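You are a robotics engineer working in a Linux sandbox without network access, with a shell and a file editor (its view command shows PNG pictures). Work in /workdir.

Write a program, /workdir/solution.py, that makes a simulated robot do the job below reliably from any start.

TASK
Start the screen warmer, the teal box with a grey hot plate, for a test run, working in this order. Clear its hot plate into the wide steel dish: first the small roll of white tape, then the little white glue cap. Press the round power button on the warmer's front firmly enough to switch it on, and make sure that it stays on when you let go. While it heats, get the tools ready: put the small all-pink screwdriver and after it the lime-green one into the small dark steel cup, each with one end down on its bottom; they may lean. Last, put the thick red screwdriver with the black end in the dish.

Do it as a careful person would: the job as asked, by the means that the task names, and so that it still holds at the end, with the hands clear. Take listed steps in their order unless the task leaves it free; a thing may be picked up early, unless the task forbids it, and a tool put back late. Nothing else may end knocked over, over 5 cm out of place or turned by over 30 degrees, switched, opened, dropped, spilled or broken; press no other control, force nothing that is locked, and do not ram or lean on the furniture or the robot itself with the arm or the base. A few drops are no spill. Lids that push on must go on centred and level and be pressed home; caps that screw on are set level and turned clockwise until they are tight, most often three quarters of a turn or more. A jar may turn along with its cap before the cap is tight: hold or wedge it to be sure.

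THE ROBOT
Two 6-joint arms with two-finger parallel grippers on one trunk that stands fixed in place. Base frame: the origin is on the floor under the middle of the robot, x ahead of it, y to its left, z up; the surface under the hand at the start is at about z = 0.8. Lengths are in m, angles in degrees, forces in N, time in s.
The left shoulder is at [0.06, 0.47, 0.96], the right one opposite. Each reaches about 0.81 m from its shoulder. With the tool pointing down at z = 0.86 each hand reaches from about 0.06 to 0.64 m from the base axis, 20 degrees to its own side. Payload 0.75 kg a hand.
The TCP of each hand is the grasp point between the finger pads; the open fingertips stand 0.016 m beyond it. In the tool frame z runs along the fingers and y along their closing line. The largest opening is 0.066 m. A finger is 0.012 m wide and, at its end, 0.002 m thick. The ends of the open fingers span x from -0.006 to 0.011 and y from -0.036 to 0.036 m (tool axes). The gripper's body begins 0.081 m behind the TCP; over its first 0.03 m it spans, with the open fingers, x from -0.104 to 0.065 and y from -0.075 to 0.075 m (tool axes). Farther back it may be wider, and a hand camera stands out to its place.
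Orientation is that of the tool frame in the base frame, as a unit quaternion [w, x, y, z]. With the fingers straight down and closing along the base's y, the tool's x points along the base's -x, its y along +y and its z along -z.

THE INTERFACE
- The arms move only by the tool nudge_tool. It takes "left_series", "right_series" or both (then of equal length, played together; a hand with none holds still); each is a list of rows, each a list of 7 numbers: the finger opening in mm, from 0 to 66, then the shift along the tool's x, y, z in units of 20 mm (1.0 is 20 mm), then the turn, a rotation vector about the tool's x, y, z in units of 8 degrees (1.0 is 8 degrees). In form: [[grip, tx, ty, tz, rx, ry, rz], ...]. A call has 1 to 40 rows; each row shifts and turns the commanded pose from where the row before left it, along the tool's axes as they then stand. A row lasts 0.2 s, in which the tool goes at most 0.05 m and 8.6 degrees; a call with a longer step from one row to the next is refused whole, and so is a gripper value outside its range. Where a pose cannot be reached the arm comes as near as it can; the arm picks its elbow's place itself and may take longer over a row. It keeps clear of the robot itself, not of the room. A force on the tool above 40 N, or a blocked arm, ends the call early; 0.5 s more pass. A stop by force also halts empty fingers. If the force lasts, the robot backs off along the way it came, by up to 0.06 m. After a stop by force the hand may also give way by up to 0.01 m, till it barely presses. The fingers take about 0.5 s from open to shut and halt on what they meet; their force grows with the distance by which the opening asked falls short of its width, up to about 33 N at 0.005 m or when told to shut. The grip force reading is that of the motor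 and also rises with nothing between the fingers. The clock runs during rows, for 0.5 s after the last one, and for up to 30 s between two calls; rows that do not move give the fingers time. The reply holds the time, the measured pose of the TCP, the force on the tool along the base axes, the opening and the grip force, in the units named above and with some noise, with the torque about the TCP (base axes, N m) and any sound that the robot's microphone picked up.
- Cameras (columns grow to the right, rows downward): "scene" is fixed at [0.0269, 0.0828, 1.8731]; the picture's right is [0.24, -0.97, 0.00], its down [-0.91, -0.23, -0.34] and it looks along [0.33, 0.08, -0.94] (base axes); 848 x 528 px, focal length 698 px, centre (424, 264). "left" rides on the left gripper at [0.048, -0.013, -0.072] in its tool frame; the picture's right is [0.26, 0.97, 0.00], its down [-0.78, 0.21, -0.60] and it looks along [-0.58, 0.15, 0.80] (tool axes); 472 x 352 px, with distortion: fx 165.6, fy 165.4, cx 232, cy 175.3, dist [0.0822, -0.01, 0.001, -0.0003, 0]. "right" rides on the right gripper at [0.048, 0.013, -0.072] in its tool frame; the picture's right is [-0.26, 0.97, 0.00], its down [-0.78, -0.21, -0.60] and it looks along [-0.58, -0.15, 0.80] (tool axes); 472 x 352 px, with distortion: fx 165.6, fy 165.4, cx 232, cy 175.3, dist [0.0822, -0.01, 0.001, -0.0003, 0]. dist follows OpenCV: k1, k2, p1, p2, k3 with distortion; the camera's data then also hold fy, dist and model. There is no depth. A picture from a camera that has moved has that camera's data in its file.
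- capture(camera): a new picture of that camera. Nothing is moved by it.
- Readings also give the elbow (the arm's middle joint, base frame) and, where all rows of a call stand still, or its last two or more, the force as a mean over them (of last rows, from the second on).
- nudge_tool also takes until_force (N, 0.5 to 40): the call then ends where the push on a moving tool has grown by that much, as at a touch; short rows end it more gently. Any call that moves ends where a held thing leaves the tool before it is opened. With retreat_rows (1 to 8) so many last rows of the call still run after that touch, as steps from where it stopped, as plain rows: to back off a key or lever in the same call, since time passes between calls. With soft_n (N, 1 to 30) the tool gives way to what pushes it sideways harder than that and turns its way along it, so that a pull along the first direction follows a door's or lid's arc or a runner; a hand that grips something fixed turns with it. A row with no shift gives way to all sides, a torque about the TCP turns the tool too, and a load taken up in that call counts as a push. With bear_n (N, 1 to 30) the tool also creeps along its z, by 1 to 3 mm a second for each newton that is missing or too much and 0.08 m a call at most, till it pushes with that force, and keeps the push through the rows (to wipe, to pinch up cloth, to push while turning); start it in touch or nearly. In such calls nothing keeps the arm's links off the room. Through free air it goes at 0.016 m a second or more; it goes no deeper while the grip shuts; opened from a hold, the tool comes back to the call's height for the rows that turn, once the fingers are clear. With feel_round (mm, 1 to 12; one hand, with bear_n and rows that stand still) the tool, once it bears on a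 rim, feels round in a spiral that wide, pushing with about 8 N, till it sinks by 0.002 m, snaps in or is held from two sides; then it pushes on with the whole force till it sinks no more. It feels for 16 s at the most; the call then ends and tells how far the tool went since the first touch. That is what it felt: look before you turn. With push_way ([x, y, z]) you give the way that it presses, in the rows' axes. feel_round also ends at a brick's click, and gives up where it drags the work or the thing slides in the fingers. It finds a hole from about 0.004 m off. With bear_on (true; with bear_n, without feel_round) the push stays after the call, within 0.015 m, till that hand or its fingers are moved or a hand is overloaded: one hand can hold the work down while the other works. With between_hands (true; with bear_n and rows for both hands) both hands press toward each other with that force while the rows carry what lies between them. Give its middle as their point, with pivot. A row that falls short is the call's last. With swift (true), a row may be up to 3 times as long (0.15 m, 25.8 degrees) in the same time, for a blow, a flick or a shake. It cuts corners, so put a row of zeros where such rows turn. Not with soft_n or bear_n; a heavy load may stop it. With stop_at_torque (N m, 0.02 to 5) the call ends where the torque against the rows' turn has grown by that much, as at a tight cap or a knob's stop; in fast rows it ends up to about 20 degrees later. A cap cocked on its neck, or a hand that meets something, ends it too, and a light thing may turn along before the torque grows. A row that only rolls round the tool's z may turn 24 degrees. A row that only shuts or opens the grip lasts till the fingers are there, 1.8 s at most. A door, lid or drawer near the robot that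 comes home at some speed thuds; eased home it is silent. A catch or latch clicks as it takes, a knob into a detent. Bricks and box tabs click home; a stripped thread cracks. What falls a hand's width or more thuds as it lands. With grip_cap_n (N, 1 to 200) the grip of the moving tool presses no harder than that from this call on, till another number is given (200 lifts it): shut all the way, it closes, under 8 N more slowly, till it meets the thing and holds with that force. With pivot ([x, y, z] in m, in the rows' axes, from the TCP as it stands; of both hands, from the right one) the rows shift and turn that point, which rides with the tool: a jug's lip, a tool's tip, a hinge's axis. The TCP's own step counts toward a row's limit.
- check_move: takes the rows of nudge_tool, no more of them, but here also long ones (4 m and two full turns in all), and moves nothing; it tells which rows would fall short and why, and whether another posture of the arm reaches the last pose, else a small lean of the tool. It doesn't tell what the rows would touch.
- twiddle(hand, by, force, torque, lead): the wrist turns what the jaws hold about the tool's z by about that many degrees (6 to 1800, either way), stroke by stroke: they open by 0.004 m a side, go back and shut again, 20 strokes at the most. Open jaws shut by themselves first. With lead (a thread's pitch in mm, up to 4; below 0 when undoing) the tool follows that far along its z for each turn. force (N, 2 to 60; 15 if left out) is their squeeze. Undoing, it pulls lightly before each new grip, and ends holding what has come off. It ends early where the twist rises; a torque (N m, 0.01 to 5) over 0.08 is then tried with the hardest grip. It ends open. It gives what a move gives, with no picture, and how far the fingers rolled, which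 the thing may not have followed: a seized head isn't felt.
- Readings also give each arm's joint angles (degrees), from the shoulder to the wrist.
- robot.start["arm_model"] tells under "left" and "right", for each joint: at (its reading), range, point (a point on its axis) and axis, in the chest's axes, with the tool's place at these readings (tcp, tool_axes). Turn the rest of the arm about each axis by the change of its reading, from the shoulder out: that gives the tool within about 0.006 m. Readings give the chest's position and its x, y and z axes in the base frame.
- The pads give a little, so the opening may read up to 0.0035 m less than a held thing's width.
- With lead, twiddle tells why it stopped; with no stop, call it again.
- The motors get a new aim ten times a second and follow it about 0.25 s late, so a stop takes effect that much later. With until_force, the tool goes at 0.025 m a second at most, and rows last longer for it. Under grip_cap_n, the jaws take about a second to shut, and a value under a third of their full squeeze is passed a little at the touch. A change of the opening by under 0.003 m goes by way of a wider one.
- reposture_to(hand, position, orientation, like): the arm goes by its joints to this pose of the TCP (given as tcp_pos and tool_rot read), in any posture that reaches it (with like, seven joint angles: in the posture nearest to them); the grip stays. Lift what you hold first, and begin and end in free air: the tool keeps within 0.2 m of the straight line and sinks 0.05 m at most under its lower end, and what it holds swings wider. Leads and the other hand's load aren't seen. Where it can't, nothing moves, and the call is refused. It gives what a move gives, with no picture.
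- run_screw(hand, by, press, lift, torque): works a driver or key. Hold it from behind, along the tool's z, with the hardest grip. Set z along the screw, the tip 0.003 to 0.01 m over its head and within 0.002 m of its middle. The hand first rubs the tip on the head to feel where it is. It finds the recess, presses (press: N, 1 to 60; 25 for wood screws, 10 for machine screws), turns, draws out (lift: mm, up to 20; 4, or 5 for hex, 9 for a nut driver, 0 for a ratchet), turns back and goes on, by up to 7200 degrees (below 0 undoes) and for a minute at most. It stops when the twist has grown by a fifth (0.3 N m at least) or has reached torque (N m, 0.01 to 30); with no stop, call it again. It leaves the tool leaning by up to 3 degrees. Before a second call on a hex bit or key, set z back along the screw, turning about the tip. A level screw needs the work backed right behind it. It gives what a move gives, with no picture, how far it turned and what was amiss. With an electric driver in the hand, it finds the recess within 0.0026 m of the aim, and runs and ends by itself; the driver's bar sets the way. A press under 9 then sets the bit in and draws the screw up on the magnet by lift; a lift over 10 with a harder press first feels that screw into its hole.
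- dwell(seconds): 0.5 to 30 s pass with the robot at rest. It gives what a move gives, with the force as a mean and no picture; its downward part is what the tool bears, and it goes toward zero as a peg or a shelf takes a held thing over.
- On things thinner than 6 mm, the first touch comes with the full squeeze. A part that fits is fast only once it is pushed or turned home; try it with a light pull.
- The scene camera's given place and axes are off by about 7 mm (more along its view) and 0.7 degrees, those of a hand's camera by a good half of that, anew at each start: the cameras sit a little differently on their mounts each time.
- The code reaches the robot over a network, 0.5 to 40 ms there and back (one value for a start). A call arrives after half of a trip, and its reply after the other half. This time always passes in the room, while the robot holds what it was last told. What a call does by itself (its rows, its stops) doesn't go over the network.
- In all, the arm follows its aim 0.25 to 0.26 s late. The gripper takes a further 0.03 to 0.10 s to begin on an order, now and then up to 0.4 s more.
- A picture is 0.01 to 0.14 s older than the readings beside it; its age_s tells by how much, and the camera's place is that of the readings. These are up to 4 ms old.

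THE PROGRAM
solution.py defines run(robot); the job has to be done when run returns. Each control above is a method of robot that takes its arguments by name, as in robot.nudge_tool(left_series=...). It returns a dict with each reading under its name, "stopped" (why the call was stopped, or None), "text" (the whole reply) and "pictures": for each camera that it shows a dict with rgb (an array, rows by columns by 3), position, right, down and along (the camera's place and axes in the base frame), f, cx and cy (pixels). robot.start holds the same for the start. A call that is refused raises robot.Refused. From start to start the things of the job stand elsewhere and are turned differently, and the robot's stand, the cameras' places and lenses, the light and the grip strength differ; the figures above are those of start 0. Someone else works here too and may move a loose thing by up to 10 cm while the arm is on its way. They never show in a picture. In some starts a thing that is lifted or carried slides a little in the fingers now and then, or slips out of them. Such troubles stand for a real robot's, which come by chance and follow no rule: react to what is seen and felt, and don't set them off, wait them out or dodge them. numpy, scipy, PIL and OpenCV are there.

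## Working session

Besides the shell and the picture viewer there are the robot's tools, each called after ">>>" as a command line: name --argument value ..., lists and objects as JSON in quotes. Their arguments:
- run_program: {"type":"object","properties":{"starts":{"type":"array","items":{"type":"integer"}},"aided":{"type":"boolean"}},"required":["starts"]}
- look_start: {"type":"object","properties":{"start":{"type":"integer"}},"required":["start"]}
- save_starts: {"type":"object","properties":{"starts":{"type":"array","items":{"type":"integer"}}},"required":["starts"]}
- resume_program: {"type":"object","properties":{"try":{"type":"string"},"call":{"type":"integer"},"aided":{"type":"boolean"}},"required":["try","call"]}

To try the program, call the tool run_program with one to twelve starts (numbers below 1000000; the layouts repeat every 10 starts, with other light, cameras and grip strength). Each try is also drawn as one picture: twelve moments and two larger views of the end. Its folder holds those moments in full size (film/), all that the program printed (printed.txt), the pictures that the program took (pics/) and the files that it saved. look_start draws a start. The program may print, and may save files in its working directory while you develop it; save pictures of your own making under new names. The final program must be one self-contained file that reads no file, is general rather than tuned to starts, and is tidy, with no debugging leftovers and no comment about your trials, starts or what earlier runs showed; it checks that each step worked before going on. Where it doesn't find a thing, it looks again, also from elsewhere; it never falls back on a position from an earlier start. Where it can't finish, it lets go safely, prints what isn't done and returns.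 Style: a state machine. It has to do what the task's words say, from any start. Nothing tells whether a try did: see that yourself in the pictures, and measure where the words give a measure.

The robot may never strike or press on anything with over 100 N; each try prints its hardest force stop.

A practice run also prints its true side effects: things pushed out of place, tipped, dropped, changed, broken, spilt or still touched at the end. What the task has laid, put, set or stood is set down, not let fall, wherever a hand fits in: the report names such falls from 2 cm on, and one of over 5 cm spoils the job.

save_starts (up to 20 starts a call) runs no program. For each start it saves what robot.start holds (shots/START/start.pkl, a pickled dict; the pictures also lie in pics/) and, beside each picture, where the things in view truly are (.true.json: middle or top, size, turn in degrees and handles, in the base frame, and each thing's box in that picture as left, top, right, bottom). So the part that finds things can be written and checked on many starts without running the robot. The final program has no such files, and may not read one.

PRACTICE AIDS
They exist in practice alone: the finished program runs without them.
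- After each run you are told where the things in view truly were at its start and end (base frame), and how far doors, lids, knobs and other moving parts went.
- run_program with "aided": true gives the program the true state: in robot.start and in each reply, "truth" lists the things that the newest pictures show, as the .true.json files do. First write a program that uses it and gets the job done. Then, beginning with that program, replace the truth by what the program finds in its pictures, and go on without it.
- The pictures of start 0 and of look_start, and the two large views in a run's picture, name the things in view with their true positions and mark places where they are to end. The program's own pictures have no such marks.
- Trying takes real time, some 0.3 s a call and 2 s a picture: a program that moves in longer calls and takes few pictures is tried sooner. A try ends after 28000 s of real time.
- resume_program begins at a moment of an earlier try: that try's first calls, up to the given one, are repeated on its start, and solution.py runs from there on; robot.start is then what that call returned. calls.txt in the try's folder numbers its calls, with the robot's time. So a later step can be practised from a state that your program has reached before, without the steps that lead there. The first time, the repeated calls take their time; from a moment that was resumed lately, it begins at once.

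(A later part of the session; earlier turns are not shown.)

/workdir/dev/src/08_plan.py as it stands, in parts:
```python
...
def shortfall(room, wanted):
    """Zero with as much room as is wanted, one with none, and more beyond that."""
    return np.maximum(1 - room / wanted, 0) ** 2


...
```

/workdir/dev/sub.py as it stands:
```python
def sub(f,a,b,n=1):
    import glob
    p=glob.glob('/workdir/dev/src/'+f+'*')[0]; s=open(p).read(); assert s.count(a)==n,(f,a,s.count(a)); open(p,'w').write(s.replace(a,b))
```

```bash
cd /workdir && wc -l dev/src/*.py && cat dev/src/08*.py
```

```text
    58 dev/src/01_head.py
   192 dev/src/02_geom.py
   113 dev/src/03_view.py
   197 dev/src/04_calib.py
   228 dev/src/05_arm.py
   277 dev/src/06_shapes.py
   417 dev/src/07_see.py
   358 dev/src/08_plan.py
   215 dev/src/09_scout.py
   267 dev/src/10_job.py
  2322 total
# ---------------------------------------------------------------------------- planning

PAD_X = 3 * MM
CLUTTER = 15 * MM
HIGH_LEVEL = 0.22
HOVER = 55 * MM
GRASP_GAP = 14 * MM
RELEASE_GAP = 8 * MM
MOST_COST = 6.0


@dataclass
class Load:
    """A thing in the fingers, its pose in the tool frame, and the tool's as it was taken."""

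    shape: Solid
    pose: np.ndarray
    taken_at: np.ndarray
    setbacks: int = 0


def shortfall(room, wanted):
    """Zero with as much room as is wanted, one with none, and more beyond that."""
    return np.maximum(1 - room / wanted, 0) ** 2


def backed(pose, distance):
    """The tool's pose after drawing back along the fingers."""
    return shifted(pose, -distance * pose[..., :3, 2])


@functools.lru_cache(maxsize=32)
def hand_skin(opening):
    """Points on the fingertips, on the rest of the fingers, and on the hand's body."""
    heights, widths, thickness = (np.array(c)[::-1] for c in zip(*FINGER_SECTIONS))
    z = FINGERTIP - np.array([0, 4, 8, 13, 18, 23, 28, 34, 41, 48, 55, 62, 72, 84]) * MM
    low, high, thick = (np.interp(z, heights, v) for v in (*widths.T, thickness))
    fingers = np.concatenate([
        np.column_stack([low + share * (high - low), sign * (opening / 2 + out * thick), z])
        for share, out in ((0, 0), (1, 0), (0, 1), (0.5, 1), (1, 1))
        for sign in (-1, 1)
    ])
    body = np.concatenate([
        box_corners([np.linspace(a, b, int((b - a) / gap) + 2) for a, b in box])
        for box, gap in zip(HAND_BOXES, (0.03, 0.015, 0.04, 0.1))
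    ])
    tips = fingers[:, 2] > FINGERTIP - 10 * MM
    return fingers[tips], fingers[~tips], body


def grip_width(shape, height):
    """The widest that the thing is between pads that are set at this height on its axis."""
    return 2 * np.max(shape.radius_at(np.add.outer(height, span(4 * MM, 2 * MM))), axis=-1)


class Planner:
    """Finds poses and paths for one arm among the things on the bench."""

    def __init__(self, arm, bench):
        self.arm = arm
        self.chain = arm.chain
        self.bench = bench

    def others(self, *shapes):
        return [shape for shape in self.bench.poses if shape not in shapes]

    def reaches(self, shape):
        return np.linalg.norm((self.bench.middle(shape) - self.chain.shoulder)[:2]) < 0.76

    def strain(self, poses):
        """The cost of poses near the arm's limits or its base, or that don't point down."""
        joints = self.chain.inverse(poses) - self.arm.offsets
        tilt = np.pi - lean_of(poses)
        cost = 2 * shortfall(self.chain.margin(joints) - 2 * DEG, 7 * DEG)
        cost += 2 * shortfall(self.chain.bend(joints) - 27 * DEG, EASY_BEND - 27 * DEG)
        cost += shortfall(85 * DEG - tilt, 30 * DEG)
        bracket = carry(poses, np.mean(HAND_BOXES[2:3], axis=2))[..., 0, :] - self.chain.shoulder
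        cost += 2 * shortfall(np.linalg.norm(bracket[..., :2], axis=-1) - 0.11, 0.02)
        return np.max(cost + 0.03 * (tilt**2 + 0.3 * joints[..., 3] ** 2), axis=-1)

    def room(self, poses, opening, without=None):
        """How much room the hand has at each pose; the fingertips may be near the ground."""
        bench, shapes = self.bench, self.others(without)
        tips, fingers, body = (carry(poses, skin) for skin in hand_skin(round(opening, 3)))
        return np.min([
            bench.distance(tips, self.others(without, WARMER)),
            bench.distance(fingers, shapes),
            bench.distance(body, shapes) - 4 * MM,
            body[..., 2].min(axis=-1) - bench.table - CLUTTER,
        ], axis=0)

    def crowding(self, poses, opening, without=None, wanted=9 * MM):
        return 2 * shortfall(self.room(poses, opening, without).min(axis=-1), wanted)

    def free_room(self, poses, opening):
        """How far the hand and its load are from the things and from the table's clutter."""
        arm = self.arm
        skin = list(hand_skin(round(opening, 3)))
        if arm.load:
            skin.append(carry(arm.load.pose, arm.load.shape.skin))
        points = carry(poses, np.concatenate(skin))
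        above = points[..., 2].min(axis=-1) - self.bench.table - CLUTTER
        return np.minimum(above, self.bench.distance(points, self.others()))

    @staticmethod
    def choose(rough, fine, bounds, start=None):
        """The values within the bounds at which both costs together are least, and that sum.

        The rough cost is cheap, and sifts many random trials before the fine one is taken.
        """
        low, high = np.transpose(bounds)

        def score(shares):
            values = low + np.clip(shares, 0, 1) * (high - low)
            outside = np.sum(np.abs(shares - np.clip(shares, 0, 1)), axis=1)
            return -(rough(values) + fine(values) + outside)

        shares = np.random.default_rng(0).random((500 * len(low) ** 2, len(low)))
        costs = in_batches(rough, low + shares * (high - low), 2000)
        shares = shares[np.argsort(costs)[: 100 * len(low)]]
        starts = list(shares[np.argsort(-in_batches(score, shares, 100))[: len(low)]])
        if start is not None:
            starts.append((start - low) / np.maximum(high - low, 1e-9))
        for spread, rounds, kept in ((0.07, 1, 3), (0.03, 2, 1)):
            climbs = [maximise(score, s, spread, rounds * len(low), count=48) for s in starts]
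            climbs.sort(key=lambda climb: -climb[1])
            starts = [shares for shares, _ in climbs[:kept]]
        shares, best = climbs[0]
        return low + np.clip(shares, 0, 1) * (high - low), -best

    def route(self, goal, high):
        """Sets of joint angles that lead up, across and down to the goal.

        A high route clears whatever may stand on the bench, a low one the known things.
        """
        ends = np.array([self.arm.pose, goal])
        first, last = self.arm.joints, self.chain.inverse(goal)
        bends = np.minimum(self.chain.bend(np.array([first, last])), EASY_BEND)
        lowest = ends[:, 2, 3].min()
        if high:
            lowest = self.bench.table + HIGH_LEVEL + FINGERTIP
        routes = []
        for height in lowest + np.array([0, 0.03, 0.06, 0.1, 0.15]):
            raised = shifted(ends, np.maximum(height - ends[:, 2:3, 3], 0) * UP)
            raised = self.chain.drawn_in(raised, bends)
            limits = self.chain.limits + np.outer((1, 0.5, 3, 1, 3, 1), (6 * DEG, -6 * DEG))
            waypoints = np.array([*np.clip(self.chain.inverse(raised), *limits.T), last])
            poses = self.chain.forward(joint_path([first, *waypoints], 16))
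            room = self.free_room(poses, self.arm.opening)
            # Close to either end, the route need not have more room than that end has.
            apart = np.linalg.norm(poses[:, None, :3, 3] - ends[:, :3, 3], axis=2)
            wanted = np.min(np.minimum(room[[0, -1]] - 3 * MM + 0.25 * apart, 0.035), axis=1)
            routes.append((min(np.min(room - wanted), 0), waypoints))
            if routes[-1][0] == 0:
                break
        spare, waypoints = max(routes, key=lambda route: route[0])
        if spare < -0.02:
            raise Setback(f"no clear way for the {self.arm.side} arm")
        return waypoints

    def viewpoint(self, target, distance, sight):
        """A pose from which the hand camera sees the target, about along this sight line."""
        camera = HAND_CAMERA - (0, 0.013 * self.arm.outward, 0)
        # The line of sight passes the fingertips, and stays beside what they hold.
        ahead = unit([-0.2, (-0.3 if self.arm.load else 0.12) * self.arm.outward, 1])

        def poses(values):
            axes = tool_axes(values[:, 0], values[:, 1])
            offset = np.einsum("nij,nj->ni", axes, camera + values[:, 2:] * ahead)
            return make_pose(target - offset, axes)

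        def rough(values):
            pose = poses(values)
            askew = np.sum((pose[:, :3, :3] @ ahead - sight) ** 2, axis=1)
            return self.strain(pose[:, None]) + 2 * askew + (values[:, 2] / distance - 1) ** 2

        def fine(values):
            opening = self.arm.opening if self.arm.load else FULL_OPENING
            way_down = np.stack([shifted(poses(values), h * UP) for h in (0, 0.04, 0.08)], axis=1)
            return 3 * shortfall(self.free_room(way_down, opening).min(axis=1), 0.035)

        bounds = [(-np.pi, np.pi), (-40 * DEG, 60 * DEG), (distance, distance + 0.15)]
        values, cost = self.choose(rough, fine, bounds)
        return poses(values[None])[0], cost

    def press(self, button):
        """A pose that has the shut fingertips on the button."""
        def poses(values):
            axes = tool_axes(heading_of(-button[:3, 2]) + values[:, 0], values[:, 1])
            pose = make_pose(button[:3, 3] - axes @ TIP, axes)
            return np.stack([shifted(pose, d * button[:3, 2]) for d in (0.0, 0.03)], axis=1)

        values, cost = self.choose(
            lambda values: self.strain(poses(values)) + values[:, 0] ** 2,
            lambda values: self.crowding(poses(values), 0.0, wanted=12 * MM),
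            np.array([(-30, 30), (35, 65)]) * DEG,
        )
        return poses(values[None])[0, 0], cost


class Transfer:
    """How an arm takes a thing and sets it into a vessel.

    A grasp is given by the pads' height on the thing's axis, the fingers' angle to that
    axis and their roll about it; with a flip the hand is turned half round. A placement
    is given by the place of the thing's lower end in the vessel, the heading and lean of
    its axis, and the hand's roll about it.
    """

    def __init__(self, planner, thing, vessel, flip):
        self.planner = planner
        self.bench = planner.bench
        self.thing = thing
        self.vessel = vessel
        self.flip = rotation(flip * np.pi * UP)
        self.grasp = self.placement = None
        self.upright = not thing.slender and lean_of(self.bench.poses[thing]) < 45 * DEG

    def grasp_bounds(self):
        heights = self.thing.balance + np.array([-0.18, 0.18]) * self.thing.length
        angles, rolls = ((0, 60), (-180, 180)) if self.upright else ((35, 145), (-40, 40))
        return np.array([heights, np.multiply(angles, DEG), np.multiply(rolls, DEG)])

    def placement_bounds(self):
        leans, rolls = ((0, 0), (0, 0)) if self.upright else ((90, 100), (-60, 60))
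        if self.thing.slender:
            leans = (10, 50) if self.vessel is CUP else (92, 108)
        floor = (-self.vessel.floor_radius, self.vessel.floor_radius)
        return np.vstack([floor, floor, np.array([(-180, 180), leans, rolls]) * DEG])

    def opening(self, gap):
        return float(grip_width(self.thing, self.thing.balance)) + gap

    def grasp_poses(self, grasps):
        """Tool poses that reach as far round the thing as the ground under it allows."""
        thing, pose = self.thing, self.bench.poses[self.thing]
        height, angle, roll = grasps.T
        axes = pose[:3, :3] @ tool_axes(roll, angle) @ self.flip
        tool = make_pose(carry(pose, height[:, None] * UP) - axes @ (PAD_X, 0, FINGERTIP), axes)
        tips = carry(tool, hand_skin(round(self.opening(GRASP_GAP), 3))[0])
        lowest = carry(pose, thing.skin)[:, 2].min() + (1.2 if thing is CAP else 2.5) * MM
        spare = tips[..., 2].min(axis=1) - lowest
        depth = np.minimum(spare / np.maximum(-axes[:, 2, 2], 0.3), min(thing.radius, 9 * MM))
        return backed(tool, -depth[:, None]), depth

    def grasp_pose(self):
        return self.grasp_poses(self.grasp[None])[0][0]

    def held(self, tools, grasps):
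        """The thing's poses in the tool frame, rolled so that their y axes lie along the tool's."""
        pose = self.bench.poses[self.thing] @ make_pose(np.zeros(3), rotation(grasps[:, 2:] * UP))
        return np.linalg.inv(tools) @ pose

    def placed(self, placements):
        """The thing's poses from where it is set down up to where it enters the vessel."""
        vessel, (heading, lean, roll) = self.vessel, placements[:, 2:].T
        floor = vessel.floor + 2 * MM
        offset = np.column_stack([placements[:, :2], np.full(len(placements), floor)])
        pose = resting(self.thing, self.bench.middle(vessel) + offset, heading, lean)
        pose = pose @ make_pose(np.zeros(3), rotation(roll[:, None] * UP))
        entry = (vessel.length / 2 - vessel.floor + 25 * MM) * UP
        if vessel is CUP:
            entry = entry - offset * (1, 1, 0)
        return np.stack([shifted(pose, s * entry) for s in (0, 0.25, 0.6, 1)], axis=1)

    def place_stops(self, placements, held):
        """The tool's poses from where it lets go up to the vessel's mouth, then two on its way out.

        The fingers leave the cup along their own line, lest they lift what stands in it.
        """
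        tools = self.placed(placements) @ np.linalg.inv(held)[..., None, :, :]
        way_out = unit(UP * (1.0 if self.vessel is DISH else 0.15) - tools[:, :1, :3, 2])
        return np.hstack([tools, *(shifted(tools[:, :1], d * way_out) for d in (0.025, 0.05))])

    def stops(self, held):
        return self.place_stops(self.placement[None], held)[0]

    def wall_room(self, points):
        return self.vessel.room_inside(self.bench.local(self.vessel, points)).min(axis=-1)

    def rough_placing(self, placements, held):
        thing, vessel = self.thing, self.vessel
        pose = self.placed(placements)[:, 0]
        spine = carry(pose, thing.spine)
        cost = shortfall(self.wall_room(spine), 6 * MM) + 0.3 * placements[:, 4] ** 2
        cost += self.planner.strain(self.place_stops(placements, held)[:, [0, 3]])
        dish = self.bench.middle(DISH)
        if not thing.slender:
            # Small things go side by side in the near half, and leave the middle to a long one.
            near = unit((self.planner.chain.shoulder - dish) * (1, 1, 0))
            nearer, aside = (placements[:, :2] @ way[:2] for way in (near, np.cross(near, UP)))
            return cost + 3 * (shortfall(nearer, 0.02) + shortfall(np.abs(aside), 0.024))
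        if vessel is CUP:
            # A lean to the front suits both arms, but must not bar the way to the dish.
            cost += 0.15 * (1 - np.cos(placements[:, 2]))
            cost += shortfall(np.linalg.norm((spine[:, -1] - dish)[:, :2], axis=1) - 0.12, 0.1)
        else:
            cost += np.sum((pose[:, :2, 3] - dish[:2]) ** 2, axis=1) / 0.04**2
        # The lower the thing's weight is let go of, the less it has left to fall.
        rise = (pose[:, 2, 3] + thing.balance * pose[:, 2, 2]) - self.bench.middle(vessel)[2]
        return cost + 30 * (rise - vessel.floor - (0.05 if vessel is CUP else 0.02))

    def fine_placing(self, placements, held):
        bench, thing, vessel = self.bench, self.thing, self.vessel
        others = self.planner.others(thing, vessel)
        skin = carry(self.placed(placements), thing.skin)
        cost = 2 * shortfall(self.wall_room(skin[:, :3]).min(axis=1), 6 * MM)
        # Nothing else may be in its way, nor under it, where it could come to rest on it.
        floor = bench.middle(vessel)[2] + vessel.floor
        sunk = [skin[:, :1] - s * (skin[:, :1, :, 2:] - floor) * UP for s in (0.2, 0.4, 0.6, 0.8)]
        apart = bench.distance(np.concatenate([skin, *sunk], axis=1), others).min(axis=1)
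        stops = self.place_stops(placements, held)
        opening = self.opening(RELEASE_GAP)
        cost += self.planner.crowding(stops, opening, thing)
        tips, fingers = (carry(stops[:, 0], skin) for skin in hand_skin(round(opening, 3))[:2])
        cost += 4 * shortfall(self.wall_room(fingers), 4 * MM)
        cost += 2 * shortfall(tips[..., 2].min(axis=1) - floor + 2.7 * MM, 3 * MM)
        return cost + 1.5 * shortfall(apart, 6 * MM)

    def plan(self):
        """Chooses the grasp and the placement together; gives their cost."""
        thing, planner = self.thing, self.planner

        def rough(values):
            tools, depth = self.grasp_poses(values[:, :3])
            cost = planner.strain(np.stack([tools, backed(tools, HOVER)], axis=1))
            cost += 2 * shortfall(depth, min(thing.radius, 7 * MM)) + 3 * tools[:, 2, 1] ** 2
            cost += 3 * ((values[:, 0] - thing.balance) / thing.length) ** 2
            # The hand camera should see a long thing from the side.
            end_on = tools[:, :3, :3] @ unit(TIP - HAND_CAMERA) @ self.bench.poses[thing][:3, 2]
            cost += 0.4 * thing.slender * end_on**4
            return cost + self.rough_placing(values[:, 3:], self.held(tools, values[:, :3]))

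        def fine(values):
            tools = self.grasp_poses(values[:, :3])[0]
            stops = np.stack([backed(tools, s * HOVER) for s in (0, 0.4, 1)], axis=1)
            cost = planner.crowding(stops, self.opening(GRASP_GAP), thing)
            return cost + self.fine_placing(values[:, 3:], self.held(tools, values[:, :3]))

        bounds = np.vstack([self.grasp_bounds(), self.placement_bounds()])
        values, cost = planner.choose(rough, fine, bounds)
        self.grasp, self.placement = values[:3], values[3:]
        return cost

    def placing_cost(self, held):
        placement = self.placement[None]
        return (self.rough_placing(placement, held) + self.fine_placing(placement, held))[0]

    def replan(self, held):
        """Chooses the placement anew for the thing as it sits in the hand; gives its cost."""
        self.placement, cost = self.planner.choose(
            lambda values: self.rough_placing(values, held),
            lambda values: self.fine_placing(values, held),
            self.placement_bounds(), start=self.placement,
        )
        return cost
```

```bash
cd /workdir && cat dev/t8.py && cat dev/t10.py && cat dev/build.sh
```

```text
exec(open('/workdir/dev/replay.py').read())
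d,vs,rig=load('017_start203')
def detail(T):
    P=T.planner; B=T.bench; tools,depth=T.grasp_poses(T.grasp[None]); held=T.held(tools,T.grasp[None]); st=T.place_stops(T.placement[None],held)[0]
    u=unit((B.middle(DISH)-P.chain.shoulder)*(1,1,0)); s=np.cross(UP,u); p=np.r_[T.placement[:2],0]
    print('   angle %.0f h %.1f depth %.1f | radial %.0f lateral %.0f head %.0f bend'%(T.grasp[1]/DEG,T.grasp[0]/MM,depth[0]/MM,p@u/MM,p@s/MM,heading_of(st[0,:3,2])/DEG),(P.chain.bend(P.chain.inverse(st))/DEG).round()[[0,3]],'strain',P.strain(st[[0,3]]).round(2),'placing',T.placing_cost(held[0]).round(2))
    for nm,sk in zip(('tips','fingers','body'),hand_skin(round(T.opening(RELEASE_GAP),3))):
        pts=carry(st,sk); print('     ',nm,{o.name[-5:]:(B.distance(pts,[o])/MM).round()[:3].tolist() for o in P.others(T.thing) if B.distance(pts,[o]).min()<0.013},'low',round((pts[0,:,2].min()-0.8)/MM))
    return T.placed(T.placement[None])[0,0]
if __name__=='__main__':
    B=Bench(); B.poses=nominal(3); del B.poses[BUTTON]
    for th in (TAPE,CAP,RED)[:int(sys.argv[1])]:
        R=[]
        for f in (0,1):
            T=Transfer(Planner(rig.arms['left'],B),th,DISH,f); c=T.plan(); print(th.name,f,round(c,2),end=''); R.append((c,detail(T)))
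        B.poses[th]=min(R,key=lambda r:r[0])[1]
exec(open('/workdir/dev/t8.py').read().split("if __name__")[0])
import multiprocessing as mp
L={'A1':((-20,-13),(-18,20)),'A2':((-20,13),(-18,-20)),'B':((-24,0),(9,0)),'B2':((-24,-8),(0,14)),'B3':((-24,8),(0,-14)),'old':((-15,11),(-40,26))}
def one(st):
    B=Bench(); B.poses=nominal(st); del B.poses[BUTTON]; out=[]
    for th,side in ((PINK,'right'),(GREEN,'left')):
        Ts=[Transfer(Planner(rig.arms[side],B),th,CUP,f) for f in (0,1)]; T=Ts[np.argmin([T.plan() for T in Ts])]; B.poses[th]=T.placed(T.placement[None])[0,0]
    P=Planner(rig.arms['left'],B); u=unit((B.middle(DISH)-P.chain.shoulder)*(1,1,0)); s=np.cross(UP,u)
    for k,ps in L.items():
        for th,(r,l) in zip((TAPE,CAP),ps): B.poses[th]=make_pose(B.middle(DISH)+(r*u+l*s)*MM+(DISH.floor+th.length/2)*UP,np.eye(3))
        Ts=[Transfer(P,RED,DISH,f) for f in (0,1)]; c=[T.plan() for T in Ts]; T=Ts[np.argmin(c)]; p=T.placed(T.placement[None])[0,0]; m=(p[:3,3]-B.middle(DISH))/MM
        out.append(f'{k} {min(c):.2f} mid r{m@u:.0f} l{m@s:.0f} z{p[2,3]:.3f} h{(heading_of(p[:3,2])-heading_of(u))/DEG:.0f}')
    return st,out
for st,o in mp.Pool(2).map(one,[1,3]): print(st,*o,sep='\n   ')
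#!/bin/bash
# usage: build.sh final | build.sh dev [experiment.py]
cd /workdir
if [ "$1" = final ]; then cat dev/src/*.py | grep -v -E '^\s*(dbg\(|dbg_match\(|_STASH\.)' > solution.py
else cat dev/src/*.py $2 dev/rec.py > solution.py; fi
python3 -m py_compile solution.py && wc -l solution.py
```

```bash
cd /workdir && python3 - <<'E'
exec(open('dev/sub.py').read())
sub('08','shortfall(nearer, 0.02) + shortfall(np.abs(aside), 0.024))','shortfall(nearer, 0.026) + shortfall(np.abs(aside), 0.026))')
E
time OMP_NUM_THREADS=1 python3 dev/t8.py 3
```

```text
tape roll 0 2.69   angle 42 h 2.5 depth 4.9 | radial -18 lateral -9 head -34 bend [39. 37.] strain 0.24 placing 2.4
      tips {} low 18
      fingers {' dish': [4.0, 14.0, 29.0]} low 27
      body {} low 45
tape roll 1 6.73   angle 36 h 1.6 depth 5.4 | radial -19 lateral -3 head -35 bend [32. 28.] strain 1.72 placing 6.58
      tips {} low 18
      fingers {' dish': [2.0, 11.0, 28.0]} low 26
      body {} low 41
glue cap 0 3.14   angle 38 h -1.5 depth 6.3 | radial -22 lateral 25 head -43 bend [35. 32.] strain 0.89 placing 3.02
      tips {' roll': [2.0, 5.0, 20.0]} low 17
      fingers {' dish': [2.0, 11.0, 24.0], ' roll': [2.0, 11.0, 29.0]} low 26
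      body {} low 51
glue cap 1 8.33   angle 39 h -1.5 depth 6.3 | radial -10 lateral 20 head -51 bend [31. 28.] strain 1.77 placing 8.2
      tips {' roll': [-2.0, 3.0, 21.0]} low 19
      fingers {' dish': [1.0, 9.0, 26.0], ' roll': [-2.0, 8.0, 27.0]} low 25
      body {} low 32
red screwdriver 0 1.38   angle 79 h -6.7 depth 5.2 | radial -14 lateral 56 head -49 bend [39. 37.] strain 0.27 placing 1.13
      tips {' roll': [6.0, 18.0, 36.0]} low 33
      fingers {' dish': [10.0, 20.0, 36.0], ' roll': [5.0, 18.0, 37.0]} low 35
      body {} low 38
red screwdriver 1 1.55   angle 92 h -6.7 depth 6.0 | radial 15 lateral 35 head -57 bend [40. 38.] strain 0.16 placing 1.29
      tips {} low 32
      fingers {' dish': [9.0, 21.0, 37.0], ' roll': [8.0, 20.0, 38.0]} low 35
      body {' dish': [12.0, 25.0, 40.0]} low 36
real	0m27.376s
user	0m25.162s
sys	0m1.874s
```

```bash
cd /workdir && cat dev/src/09*.py dev/src/10*.py
```

```text
# ---------------------------------------------------------------------------- scouting

# Stations, as in Arm.station. The tour shows the bench with the wrist in many postures.
PARKING = (65, 0.24, 0.28, 0, 0)
TOUR = (
    (25, 0.30, 0.28, 0, 0),
    (15, 0.38, 0.24, -50, 10),
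    (-10, 0.30, 0.32, 45, -10),
    (-25, 0.42, 0.23, -90, 0),
    (-30, 0.40, 0.23, -150, 0),
    (-40, 0.36, 0.25, 60, 15),
    (-45, 0.52, 0.22, 0, 25),
    (-55, 0.42, 0.23, -45, -15),
)
# Pairs of directions, in degrees from the robot's own, from which a place is looked at.
SIGHTS = ((-50, 50), (-100, 5), (-5, 100))
TEXTURED_AREA = np.array([[0.2, -0.8], [1.1, 1.0]])


class Scout:
    """Leads the hands about the bench and keeps track of the things with the cameras."""

    def __init__(self, rig):
        self.rig = rig
        self.bench = Bench()
        self.planners = {arm: Planner(arm, self.bench) for arm in rig.arms.values()}
        self.arm = rig.arms["right"]

    def move(self, arm, goal):
        far = np.linalg.norm(difference(goal, arm.pose)[:2]) > 0.2
        arm.swing(self.planners[arm].route(goal, high=far and not arm.load))
        dbg('moved', arm.side, goal[:3, 3], difference(goal, arm.pose) / ([MM] * 3 + [DEG] * 3))

    def park(self, but=None):
        """Takes the arms out of the scene camera's sight and out of each other's way."""
        for arm in sorted(self.planners, key=lambda arm: arm is not self.arm):
            station = arm.station(*PARKING)
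            if arm is not but and np.linalg.norm(difference(station, arm.pose)[:3]) > 0.05:
                self.move(arm, station)

    def travel(self, arm, goal):
        """Makes this arm the working one, and takes its hand to the goal."""
        self.park(but=arm)
        self.arm = arm
        self.move(arm, goal)

    def look(self, camera=None):
        """A view, by default from the working hand, with the load masked as well."""
        view, load = self.rig.look(camera or self.arm.side), self.arm.load
        if load:
            view.hide(carry(self.arm.pose @ load.pose, load.shape.hull), margin=4)
        return view

    def overview(self):
        self.park()
        return self.look("scene")

    def tour(self):
        views = []
        for arm in reversed(self.planners):
            for station in TOUR:
                self.travel(arm, arm.station(*station))
                views.append(self.look())
        return views

    def survey(self):
        """Calibrates the robot and notes where the things are."""
        bench = self.bench
        for arm in self.planners:
            arm.fold()
        bench.first_view = self.overview()
        views = [bench.first_view, *self.tour()]
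        self.rig.calibration.fit(views, TEXTURED_AREA)
        bench.table = self.rig.calibration.table - 2 * MM
        holders = [WARMER, DISH, CUP]
        for shape in holders + [PINK, GREEN, RED]:
            pose, _ = bench.match(shape, views[:1])
            if pose is None or not bench.update(shape, views, pose[:3, 3], 0.3 * shape.length):
                bench.update(shape, views)
        bottoms = [bench.middle(s)[2] - s.length / 2 for s in holders if s in bench.poses]
        bench.table = np.median(bottoms + [bench.table])
        dbg('table', bench.table, self.rig.calibration.table)
        if WARMER in bench.poses:
            views = self.scan_plate()
            for shape in (TAPE, CAP):
                bench.note(shape, *bench.match_on(shape, WARMER, views))

    def go_and_look(self, target, distance, turn, slant):
        """A view of the target from the robot's side, or from so far round and so aslant."""
        options = []
        for arm in sorted(self.planners, key=lambda arm: arm is not self.arm):
            sight = tool_axes(heading_of(target - arm.chain.shoulder) + turn, slant)[:, 2]
            options.append((*self.planners[arm].viewpoint(target, distance, sight), arm))
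            if arm.load or options[-1][1] < 0.8:
                break
        pose, cost, arm = min(options, key=lambda option: option[1])
        dbg('viewpoint', arm.side, round(cost, 2), pose[:3, 3], pose[:3, 2])
        if cost > MOST_COST:
            raise Setback("no hand can get near enough to look")
        self.travel(arm, pose)
        if not arm.load and arm.grip < FULL_OPENING:
            arm.set_grip(FULL_OPENING)
        return self.look()

    def inspect(self, target, shape, turns):
        """Close views from several sides of a place where the shape may be."""
        return [self.go_and_look(target, 0.13 + shape.size, t * DEG, 33 * DEG) for t in turns]

    def scan_plate(self):
        """Close views of the hot plate's four quarters; its glare differs in each."""
        quarters = WARMER.PLATE * [(0.5, -0.5, 1), (0.5, 0.5, 1), (-0.5, 0.5, 1), (-0.5, -0.5, 1)]
        places, turns = carry(self.bench.poses[WARMER], quarters), (-50, -20, 20, 50)
        return [self.go_and_look(p, 0.16, t * DEG, 30 * DEG) for p, t in zip(places, turns)]

    def leads(self, shape):
        """Poses at which the shape may be, from ever wider searches."""
        bench = self.bench
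        yield bench.poses.get(shape)
        if shape in (TAPE, CAP) and WARMER in bench.poses:
            yield bench.match_on(shape, WARMER, self.scan_plate())[0]
        centre = bench.middle(shape) if shape in bench.poses else None
        views = [self.overview()]
        for wider in (False, True):
            views += self.tour() if wider else []
            pose, quality = bench.match(shape, views, None if wider else centre, reach=0.3)
            if quality > 0.7 * shape.least_merit:
                yield pose

    def find(self, shape):
        """Locates the shape, looking farther afield if need be; gives the close views of it."""
        sights = itertools.cycle(SIGHTS)
        for pose in self.leads(shape):
            views = []
            while pose is not None and len(views) < 4:
                place = pose[:3, 3]
                views += self.inspect(place, shape, next(sights))
                pose, quality = self.bench.match(shape, [*views, self.look("scene")], place)
                if quality >= shape.least_merit and np.linalg.norm(pose[:3, 3] - place) < 0.025:
                    break
            if views and self.bench.note(shape, pose, quality):
                return views
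        raise Setback(f"the {shape.name} is not to be seen")

    def take_stock(self, vessel, things):
        """Those of the things that are seen to rest in the vessel, from one side or another.

        They were set down there, so in the end a poorer match will do for one partly hidden.
        """
        bench, views, missing = self.bench, self.find(vessel), list(things)
        for turns, leeway in zip(((), *SIGHTS[1:]), (1.0, 1.0, LEEWAY)):
            views += self.inspect(bench.middle(vessel), vessel, turns) if missing else []
            missing = [t for t in missing if not bench.seen_in(t, vessel, views, leeway)]
            dbg('CHECK missing', [t.name for t in missing])
        return set(things) - set(missing)

    def require(self, *shapes):
        """Finds those of the shapes whose places are unknown or in doubt."""
        for shape in shapes:
            if not self.bench.knows(shape):
                self.find(shape)

    def confirm(self, vessel):
        """Makes sure from close by where a vessel stands, and how its contents lie."""
        bench, moved = self.bench, False
        for _ in range(3):
            place = bench.middle(vessel)
            view = self.go_and_look(place, 0.13 + vessel.radius, 0.0, 30 * DEG)
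            views = [view, self.look("scene")]
            if bench.follow(vessel, view):
                for thing in bench.contents(vessel) if moved else ():
                    bench.seen_in(thing, vessel, views)
                return
            moved = bench.update(vessel, views, place)
            if not moved:
                break
        bench.doubted.add(vessel)
        raise Setback(f"the {vessel.name} is no longer where it was")

    def refresh(self):
        """Looks from above for things that have left their places."""
        bench, view = self.bench, self.look("scene")
        stowed = bench.contents(DISH) + bench.contents(CUP)
        for shape in (WARMER, DISH, CUP, PINK, GREEN, RED):
            if shape in bench.poses and shape not in stowed and bench.gone(shape, view):
                bench.update(shape, [view], bench.middle(shape))

    def find_button(self):
        """The button's pose, and a view of the warmer's front."""
        warmer = self.bench.poses[WARMER]
        front = carry(warmer, WARMER.BODY[:1, None] * np.eye(3)[:1])[0]
        turn = heading_of(-warmer[:3, 0]) - heading_of(front - self.arm.chain.shoulder)
        views = [self.go_and_look(front, 0.16, turn, 55 * DEG)]
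        button, _ = self.bench.match_button(views)
        between = carry(button, Button.DISPLAY.mean(axis=0, keepdims=True) / 2)[0]
        turn = heading_of(-warmer[:3, 0]) - heading_of(between - self.arm.chain.shoulder)
        views.append(self.go_and_look(between, 0.12, turn, 55 * DEG))
        button, quality = self.bench.match_button(views)
        dbg('button', quality, button[:3, 3], [v.index for v in views])
        _STASH.append((BUTTON.name, button, quality, [v.index for v in views]))
        if quality < BUTTON.least_merit:
            raise Setback("the power button is not to be seen")
        return button, views[-1]

    def check_load(self):
        """Makes sure that the hand still has its load; gives how far that has slid in it."""
        arm, load = self.arm, self.arm.load
        if not arm.holds():
            raise Setback(f"the {load.shape.name} slipped out of the fingers")
        if load.shape is CAP:
            return 0.0  # The fingers hide too much of it to tell.
        before = carry(load.pose, load.shape.hull)
        load.pose = match_load(load.shape, arm.pose, load.pose, self.rig.look(arm.side))
        return np.linalg.norm(carry(load.pose, load.shape.hull) - before, axis=1).max()


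# ----------------------------------------------------------------------------- the job

Errand = collections.namedtuple("Errand", "words thing vessel")
ERRANDS = (
    Errand("put the tape roll in the dish", TAPE, DISH),
    Errand("put the glue cap in the dish", CAP, DISH),
    Errand("switch the warmer on", BUTTON, None),
    Errand("put the pink screwdriver in the cup", PINK, CUP),
    Errand("put the lime-green screwdriver in the cup", GREEN, CUP),
    Errand("put the red screwdriver in the dish", RED, DISH),
)
SWITCHING = ERRANDS[2]
MOST_SETBACKS = 10


class State(enum.Enum):
    SURVEY = enum.auto()
    NEXT = enum.auto()
    FIND = enum.auto()
    PICK = enum.auto()
    CARRY = enum.auto()
    PUT = enum.auto()
    CHECK = enum.auto()
    PRESS = enum.auto()
    REVIEW = enum.auto()
    RECOVER = enum.auto()
    PUT_BACK = enum.auto()
    FINISH = enum.auto()
    DONE = enum.auto()


class Job:
    """The state machine. Each state is a method of the same name that gives the next one."""

    def __init__(self, robot):
        self.rig = Rig(robot)
        self.scout = Scout(self.rig)
        self.bench = self.scout.bench
        self.surveyed = False
        self.done = set()
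        self.errand = ERRANDS[0]
        self.setbacks = collections.Counter()
        self.tried = collections.Counter()
        self.transfer = None

    @property
    def arm(self):
        return self.scout.arm

    def undone(self):
        return [errand for errand in ERRANDS if errand not in self.done]

    def run(self):
        state = State.SURVEY
        while state is not State.DONE and self.setbacks[self.errand] < MOST_SETBACKS + 5:
            dbg('=====', state.name, self.errand.thing.name)
            try:
                state = getattr(self, state.name.lower())()
            except (Setback, self.rig.robot.Refused) as trouble:
                print(f"Setback while trying to {self.errand.words}: {trouble}")
                dbg('SETBACK', trouble)
                self.setbacks[self.errand] += 1
                state = State.RECOVER
        undone = "; ".join(errand.words for errand in self.undone())
        print(f"Not done: {undone}." if undone else "The job is done.")

    def survey(self):
        self.scout.survey()
        self.surveyed = True
        return State.NEXT

    def next(self):
        """Takes up the first errand that is not done."""
        self.errand = (self.undone() or [self.errand])[0]
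        if self.setbacks[self.errand] >= MOST_SETBACKS:
            return State.FINISH
        if not self.surveyed:
            return State.SURVEY
        if not self.undone():
            return State.REVIEW
        self.scout.refresh()
        return State.PRESS if self.errand is SWITCHING else State.FIND

    def find(self):
        """Locates the thing, its vessel, and what may be in the hand's way."""
        _, thing, vessel = self.errand
        self.scout.require(WARMER, DISH, vessel, *{CAP} - {thing})
        self.scout.find(thing)
        self.bench.settle(thing)
        return State.CHECK if self.bench.rests_in(thing, vessel) else State.PICK

    def plan(self):
        """The easiest transfer that either arm can make; a way not yet tried is preferred."""
        _, thing, vessel = self.errand
        transfers = {
            (thing, planner, flip): Transfer(planner, thing, vessel, flip)
            for planner in self.scout.planners.values() if planner.reaches(thing)
            for flip in (0, 1)
        }
        costs = {way: transfer.plan() for way, transfer in transfers.items()}
        dbg('plans', np.round(list(costs.values()), 2))
        ways = [way for way, cost in costs.items() if cost < MOST_COST]
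        if not ways:
            self.bench.doubted.add(thing)
            raise Setback(f"no hand can take the {thing.name} to the {vessel.name}")
        way = min(ways, key=lambda way: costs[way] + 0.2 * self.tried[way] ** 2)
        self.tried[way] += 1
        return transfers[way]

    def pick(self):
        """Closes in on the thing under the hand camera's eye, grips it and lifts it."""
        thing = self.errand.thing
        transfer = self.transfer = self.plan()
        dbg('grasp', transfer.grasp / (MM, DEG, DEG), 'place', transfer.placement / (MM, MM, DEG, DEG, DEG))
        arm = transfer.planner.arm
        self.scout.travel(arm, backed(transfer.grasp_pose(), HOVER))
        arm.set_grip(transfer.opening(GRASP_GAP))
        for distance in (HOVER, 0.4 * HOVER):
            arm.steer(backed(transfer.grasp_pose(), distance), tries=1)
            if not self.bench.follow(thing, self.scout.look()):
                raise Setback(f"the {thing.name} is no longer where it was")
        grasp = transfer.grasp_pose()
        if arm.steer(backed(grasp, 0.2 * HOVER), 0.025) > 5 * MM or arm.touch_down(grasp) > 7 * MM:
            raise Setback(f"the fingers met something above the {thing.name}")
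        arm.set_grip(0.0, grip_cap_n=25 if thing.slender else 15)
        dbg('gripped', arm.opening, transfer.opening(0), arm.reading('grip_force'))
        if not 0.55 * transfer.opening(0) < arm.opening < transfer.opening(4 * MM):
            self.bench.doubted.add(thing)
            raise Setback(f"the fingers missed the {thing.name}")
        held = transfer.held(arm.pose[None], transfer.grasp[None])[0]
        held[1, 3] = 0
        arm.load = Load(thing, held, arm.pose)
        del self.bench.poses[thing]
        arm.rise(0.035)
        return State.CARRY

    def carry(self):
        self.scout.check_load()
        self.scout.confirm(self.errand.vessel)
        return State.PUT

    def put(self):
        """Lowers the load onto the vessel's bottom and lets go of it there."""
        arm, transfer, (_, thing, vessel) = self.arm, self.transfer, self.errand
        for _ in range(3):
            cost = transfer.replan(arm.load.pose)
            dbg('replan', round(cost, 2), transfer.placement / (MM, MM, DEG, DEG, DEG))
            if cost > MOST_COST:
                raise Setback(f"there is no room for the {thing.name} in the {vessel.name}")
            self.scout.travel(arm, transfer.stops(arm.load.pose)[3])
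            slid = self.scout.check_load()
            if slid < 8 * MM and transfer.placing_cost(arm.load.pose) < cost + 0.5:
                break
        if self.bench.gone(vessel, self.scout.look()):
            raise Setback(f"the {vessel.name} is no longer where it was")
        bottom, low, high, mouth, _, away = transfer.stops(arm.load.pose)
        for stop in (mouth, high, low):
            if arm.steer(stop, 0.03) > 7 * MM:
                raise Setback(f"the {thing.name} met something on its way down")
        arm.touch_down(bottom)
        self.release(away[:3, 3] - bottom[:3, 3])
        return State.CHECK

    def release(self, way_out):
        """Lets go of the load and draws the fingers back from it."""
        arm, load = self.arm, self.arm.load
        self.bench.poses[load.shape] = arm.pose @ load.pose
        self.bench.doubted.add(load.shape)
        _STASH.append((load.shape.name, arm.pose @ load.pose, -1, []))
        arm.load = None
        arm.set_grip(self.transfer.opening(RELEASE_GAP))
        arm.shift(way_out, 0.03)

    def verify(self, vessel, expected):
        """Looks into the vessel; of these errands, those whose things rest in it are done."""
        seen = self.scout.take_stock(vessel, [errand.thing for errand in expected])
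        self.done -= set(expected)
        self.done |= {errand for errand in expected if errand.thing in seen}

    def check(self):
        """Makes sure that the thing is in its vessel, and that the earlier ones still are."""
        vessel = self.errand.vessel
        expected = [e for e in ERRANDS if e.vessel is vessel and e in {self.errand, *self.done}]
        self.verify(vessel, expected)
        for errand in expected:
            if errand not in self.done:
                raise Setback(f"the {errand.thing.name} is not seen resting in the {vessel.name}")
        return State.NEXT

    def push(self, button):
        """Presses the button in short steps until it clicks, and then right home."""
        arm, inward = self.arm, -button[:3, 2]
        touch, cost = self.scout.planners[arm].press(button)
        if cost > MOST_COST:
            raise Setback("no finger can get at the power button")
        self.scout.travel(arm, shifted(touch, -0.03 * inward))
        arm.set_grip(0.0, grip_cap_n=10)
        for distance in (0.016, 0.006):
            arm.steer(shifted(touch, -distance * inward), 0.03)
        for _ in range(8):
            error = difference(touch, arm.pose)[:3]
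            arm.shift((error - inward * (error @ inward)) / 2 + 1.5 * MM * inward)
            dbg('push', difference(arm.pose, touch)[:3] / MM, arm.reading('force'))
            if "click" in str(self.rig.readings.get("heard")):
                break
        arm.shift(3.5 * MM * inward)
        dbg('push home', difference(arm.pose, touch)[:3] / MM, arm.reading('force'))
        arm.shift(-0.035 * inward)

    def press(self):
        """Switches the warmer on, unless its display shows that it is on already."""
        self.scout.require(WARMER)
        button, view = self.scout.find_button()
        if not display_lit(button, view):
            self.done.discard(SWITCHING)
            viewpoint = self.arm.pose
            self.push(button)
            self.scout.travel(self.arm, viewpoint)
            self.arm.set_grip(FULL_OPENING)
            self.rig.pause(2)
            if not display_lit(button, self.scout.look()):
                raise Setback("the warmer did not stay on")
        self.done.add(SWITCHING)
        return State.NEXT

    def review(self):
        """Makes sure that what was done before the last errand still holds."""
        self.verify(CUP, [errand for errand in ERRANDS if errand.vessel is CUP])
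        self.press()
        if self.undone():
            raise Setback("an earlier step no longer holds")
        return State.FINISH

    def recover(self):
        """Takes stock of what the hand holds, and gets it clear."""
        arm = self.arm
        self.rig.pause(1)
        if arm.load and not arm.holds():
            self.bench.poses[arm.load.shape] = pose = arm.pose @ arm.load.pose
            pose[2, 3] = self.bench.ground(pose[None, :3, 3])[0] + arm.load.shape.radius
            self.bench.doubted.add(arm.load.shape)
            arm.load = None
        if not arm.load:
            arm.set_grip(max(arm.grip, arm.opening + RELEASE_GAP * (arm.grip == 0)))
            arm.shift(0.015 * unit(UP - arm.pose[:3, 2]))
            arm.rise(0.04)
            return State.NEXT
        arm.load.setbacks += 1
        arm.rise(0.04)
        retry = arm.load.setbacks == 1 and self.setbacks[self.errand] < MOST_SETBACKS
        return State.CARRY if retry and self.bench.knows(self.errand.vessel) else State.PUT_BACK

    def put_back(self):
        """Sets the load down where it was taken from."""
        arm = self.arm
        self.scout.travel(arm, shifted(arm.load.taken_at, 0.04 * UP))
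        arm.touch_down(shifted(arm.load.taken_at, MM * UP))
        self.release(0.04 * unit(UP - arm.pose[:3, 2]))
        return State.NEXT

    def finish(self):
        self.scout.park()
        return State.DONE


def run(robot):
    Job(robot).run()
```

```bash
cd /workdir && bash dev/build.sh dev && cat dev/sum.sh && cat dev/sum.py && df -h /workdir | tail -1 && free -m
```

```text
2364 solution.py
#!/bin/bash
# usage: sum.sh RUNPREFIX ; one line of key numbers per start
for d in /workdir/runs/$1*; do python3 - $d <<'P'
import sys,re
d=sys.argv[1]; L=open(d+'/dbg.txt').read().split('\n'); o={}
for l in L:
    m=re.match(r'\[(\d+) \d+s\] (load|follow|in place|replan|plans|button|gone\?)\s*(.*)',l)
    if not m: continue
    k,r=m.group(2),m.group(3)
    if k=='plans': v=min(map(float,re.findall(r'[\d.]+',r))); n=''
    else:
        n=re.match(r'[a-z\- ]*',r).group(0).strip(); v=float(re.search(r'-?\d+\.\d+',r).group(0)); n={'steel dish':'dish','steel cup':'cup'}.get(n,n[:4])
    o.setdefault(k,{}).setdefault(n,[]).append(v)
print(d.split('/')[-1],[l for l in L if 'cpu' in l])
for k in o:
    print('  ',k,*( [f'{n}:{min(v):.2f}' for n,v in o[k].items()] if k not in('plans','replan') else [f'{x:.1f}' for x in o[k]['']]))
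print('  ',*[l[:110] for l in L if 'SETBACK' in l or 'SLID' in l or 'Traceback' in l],sep='\n    ')
P
donecat: dev/sum.py: No such file or directory
```

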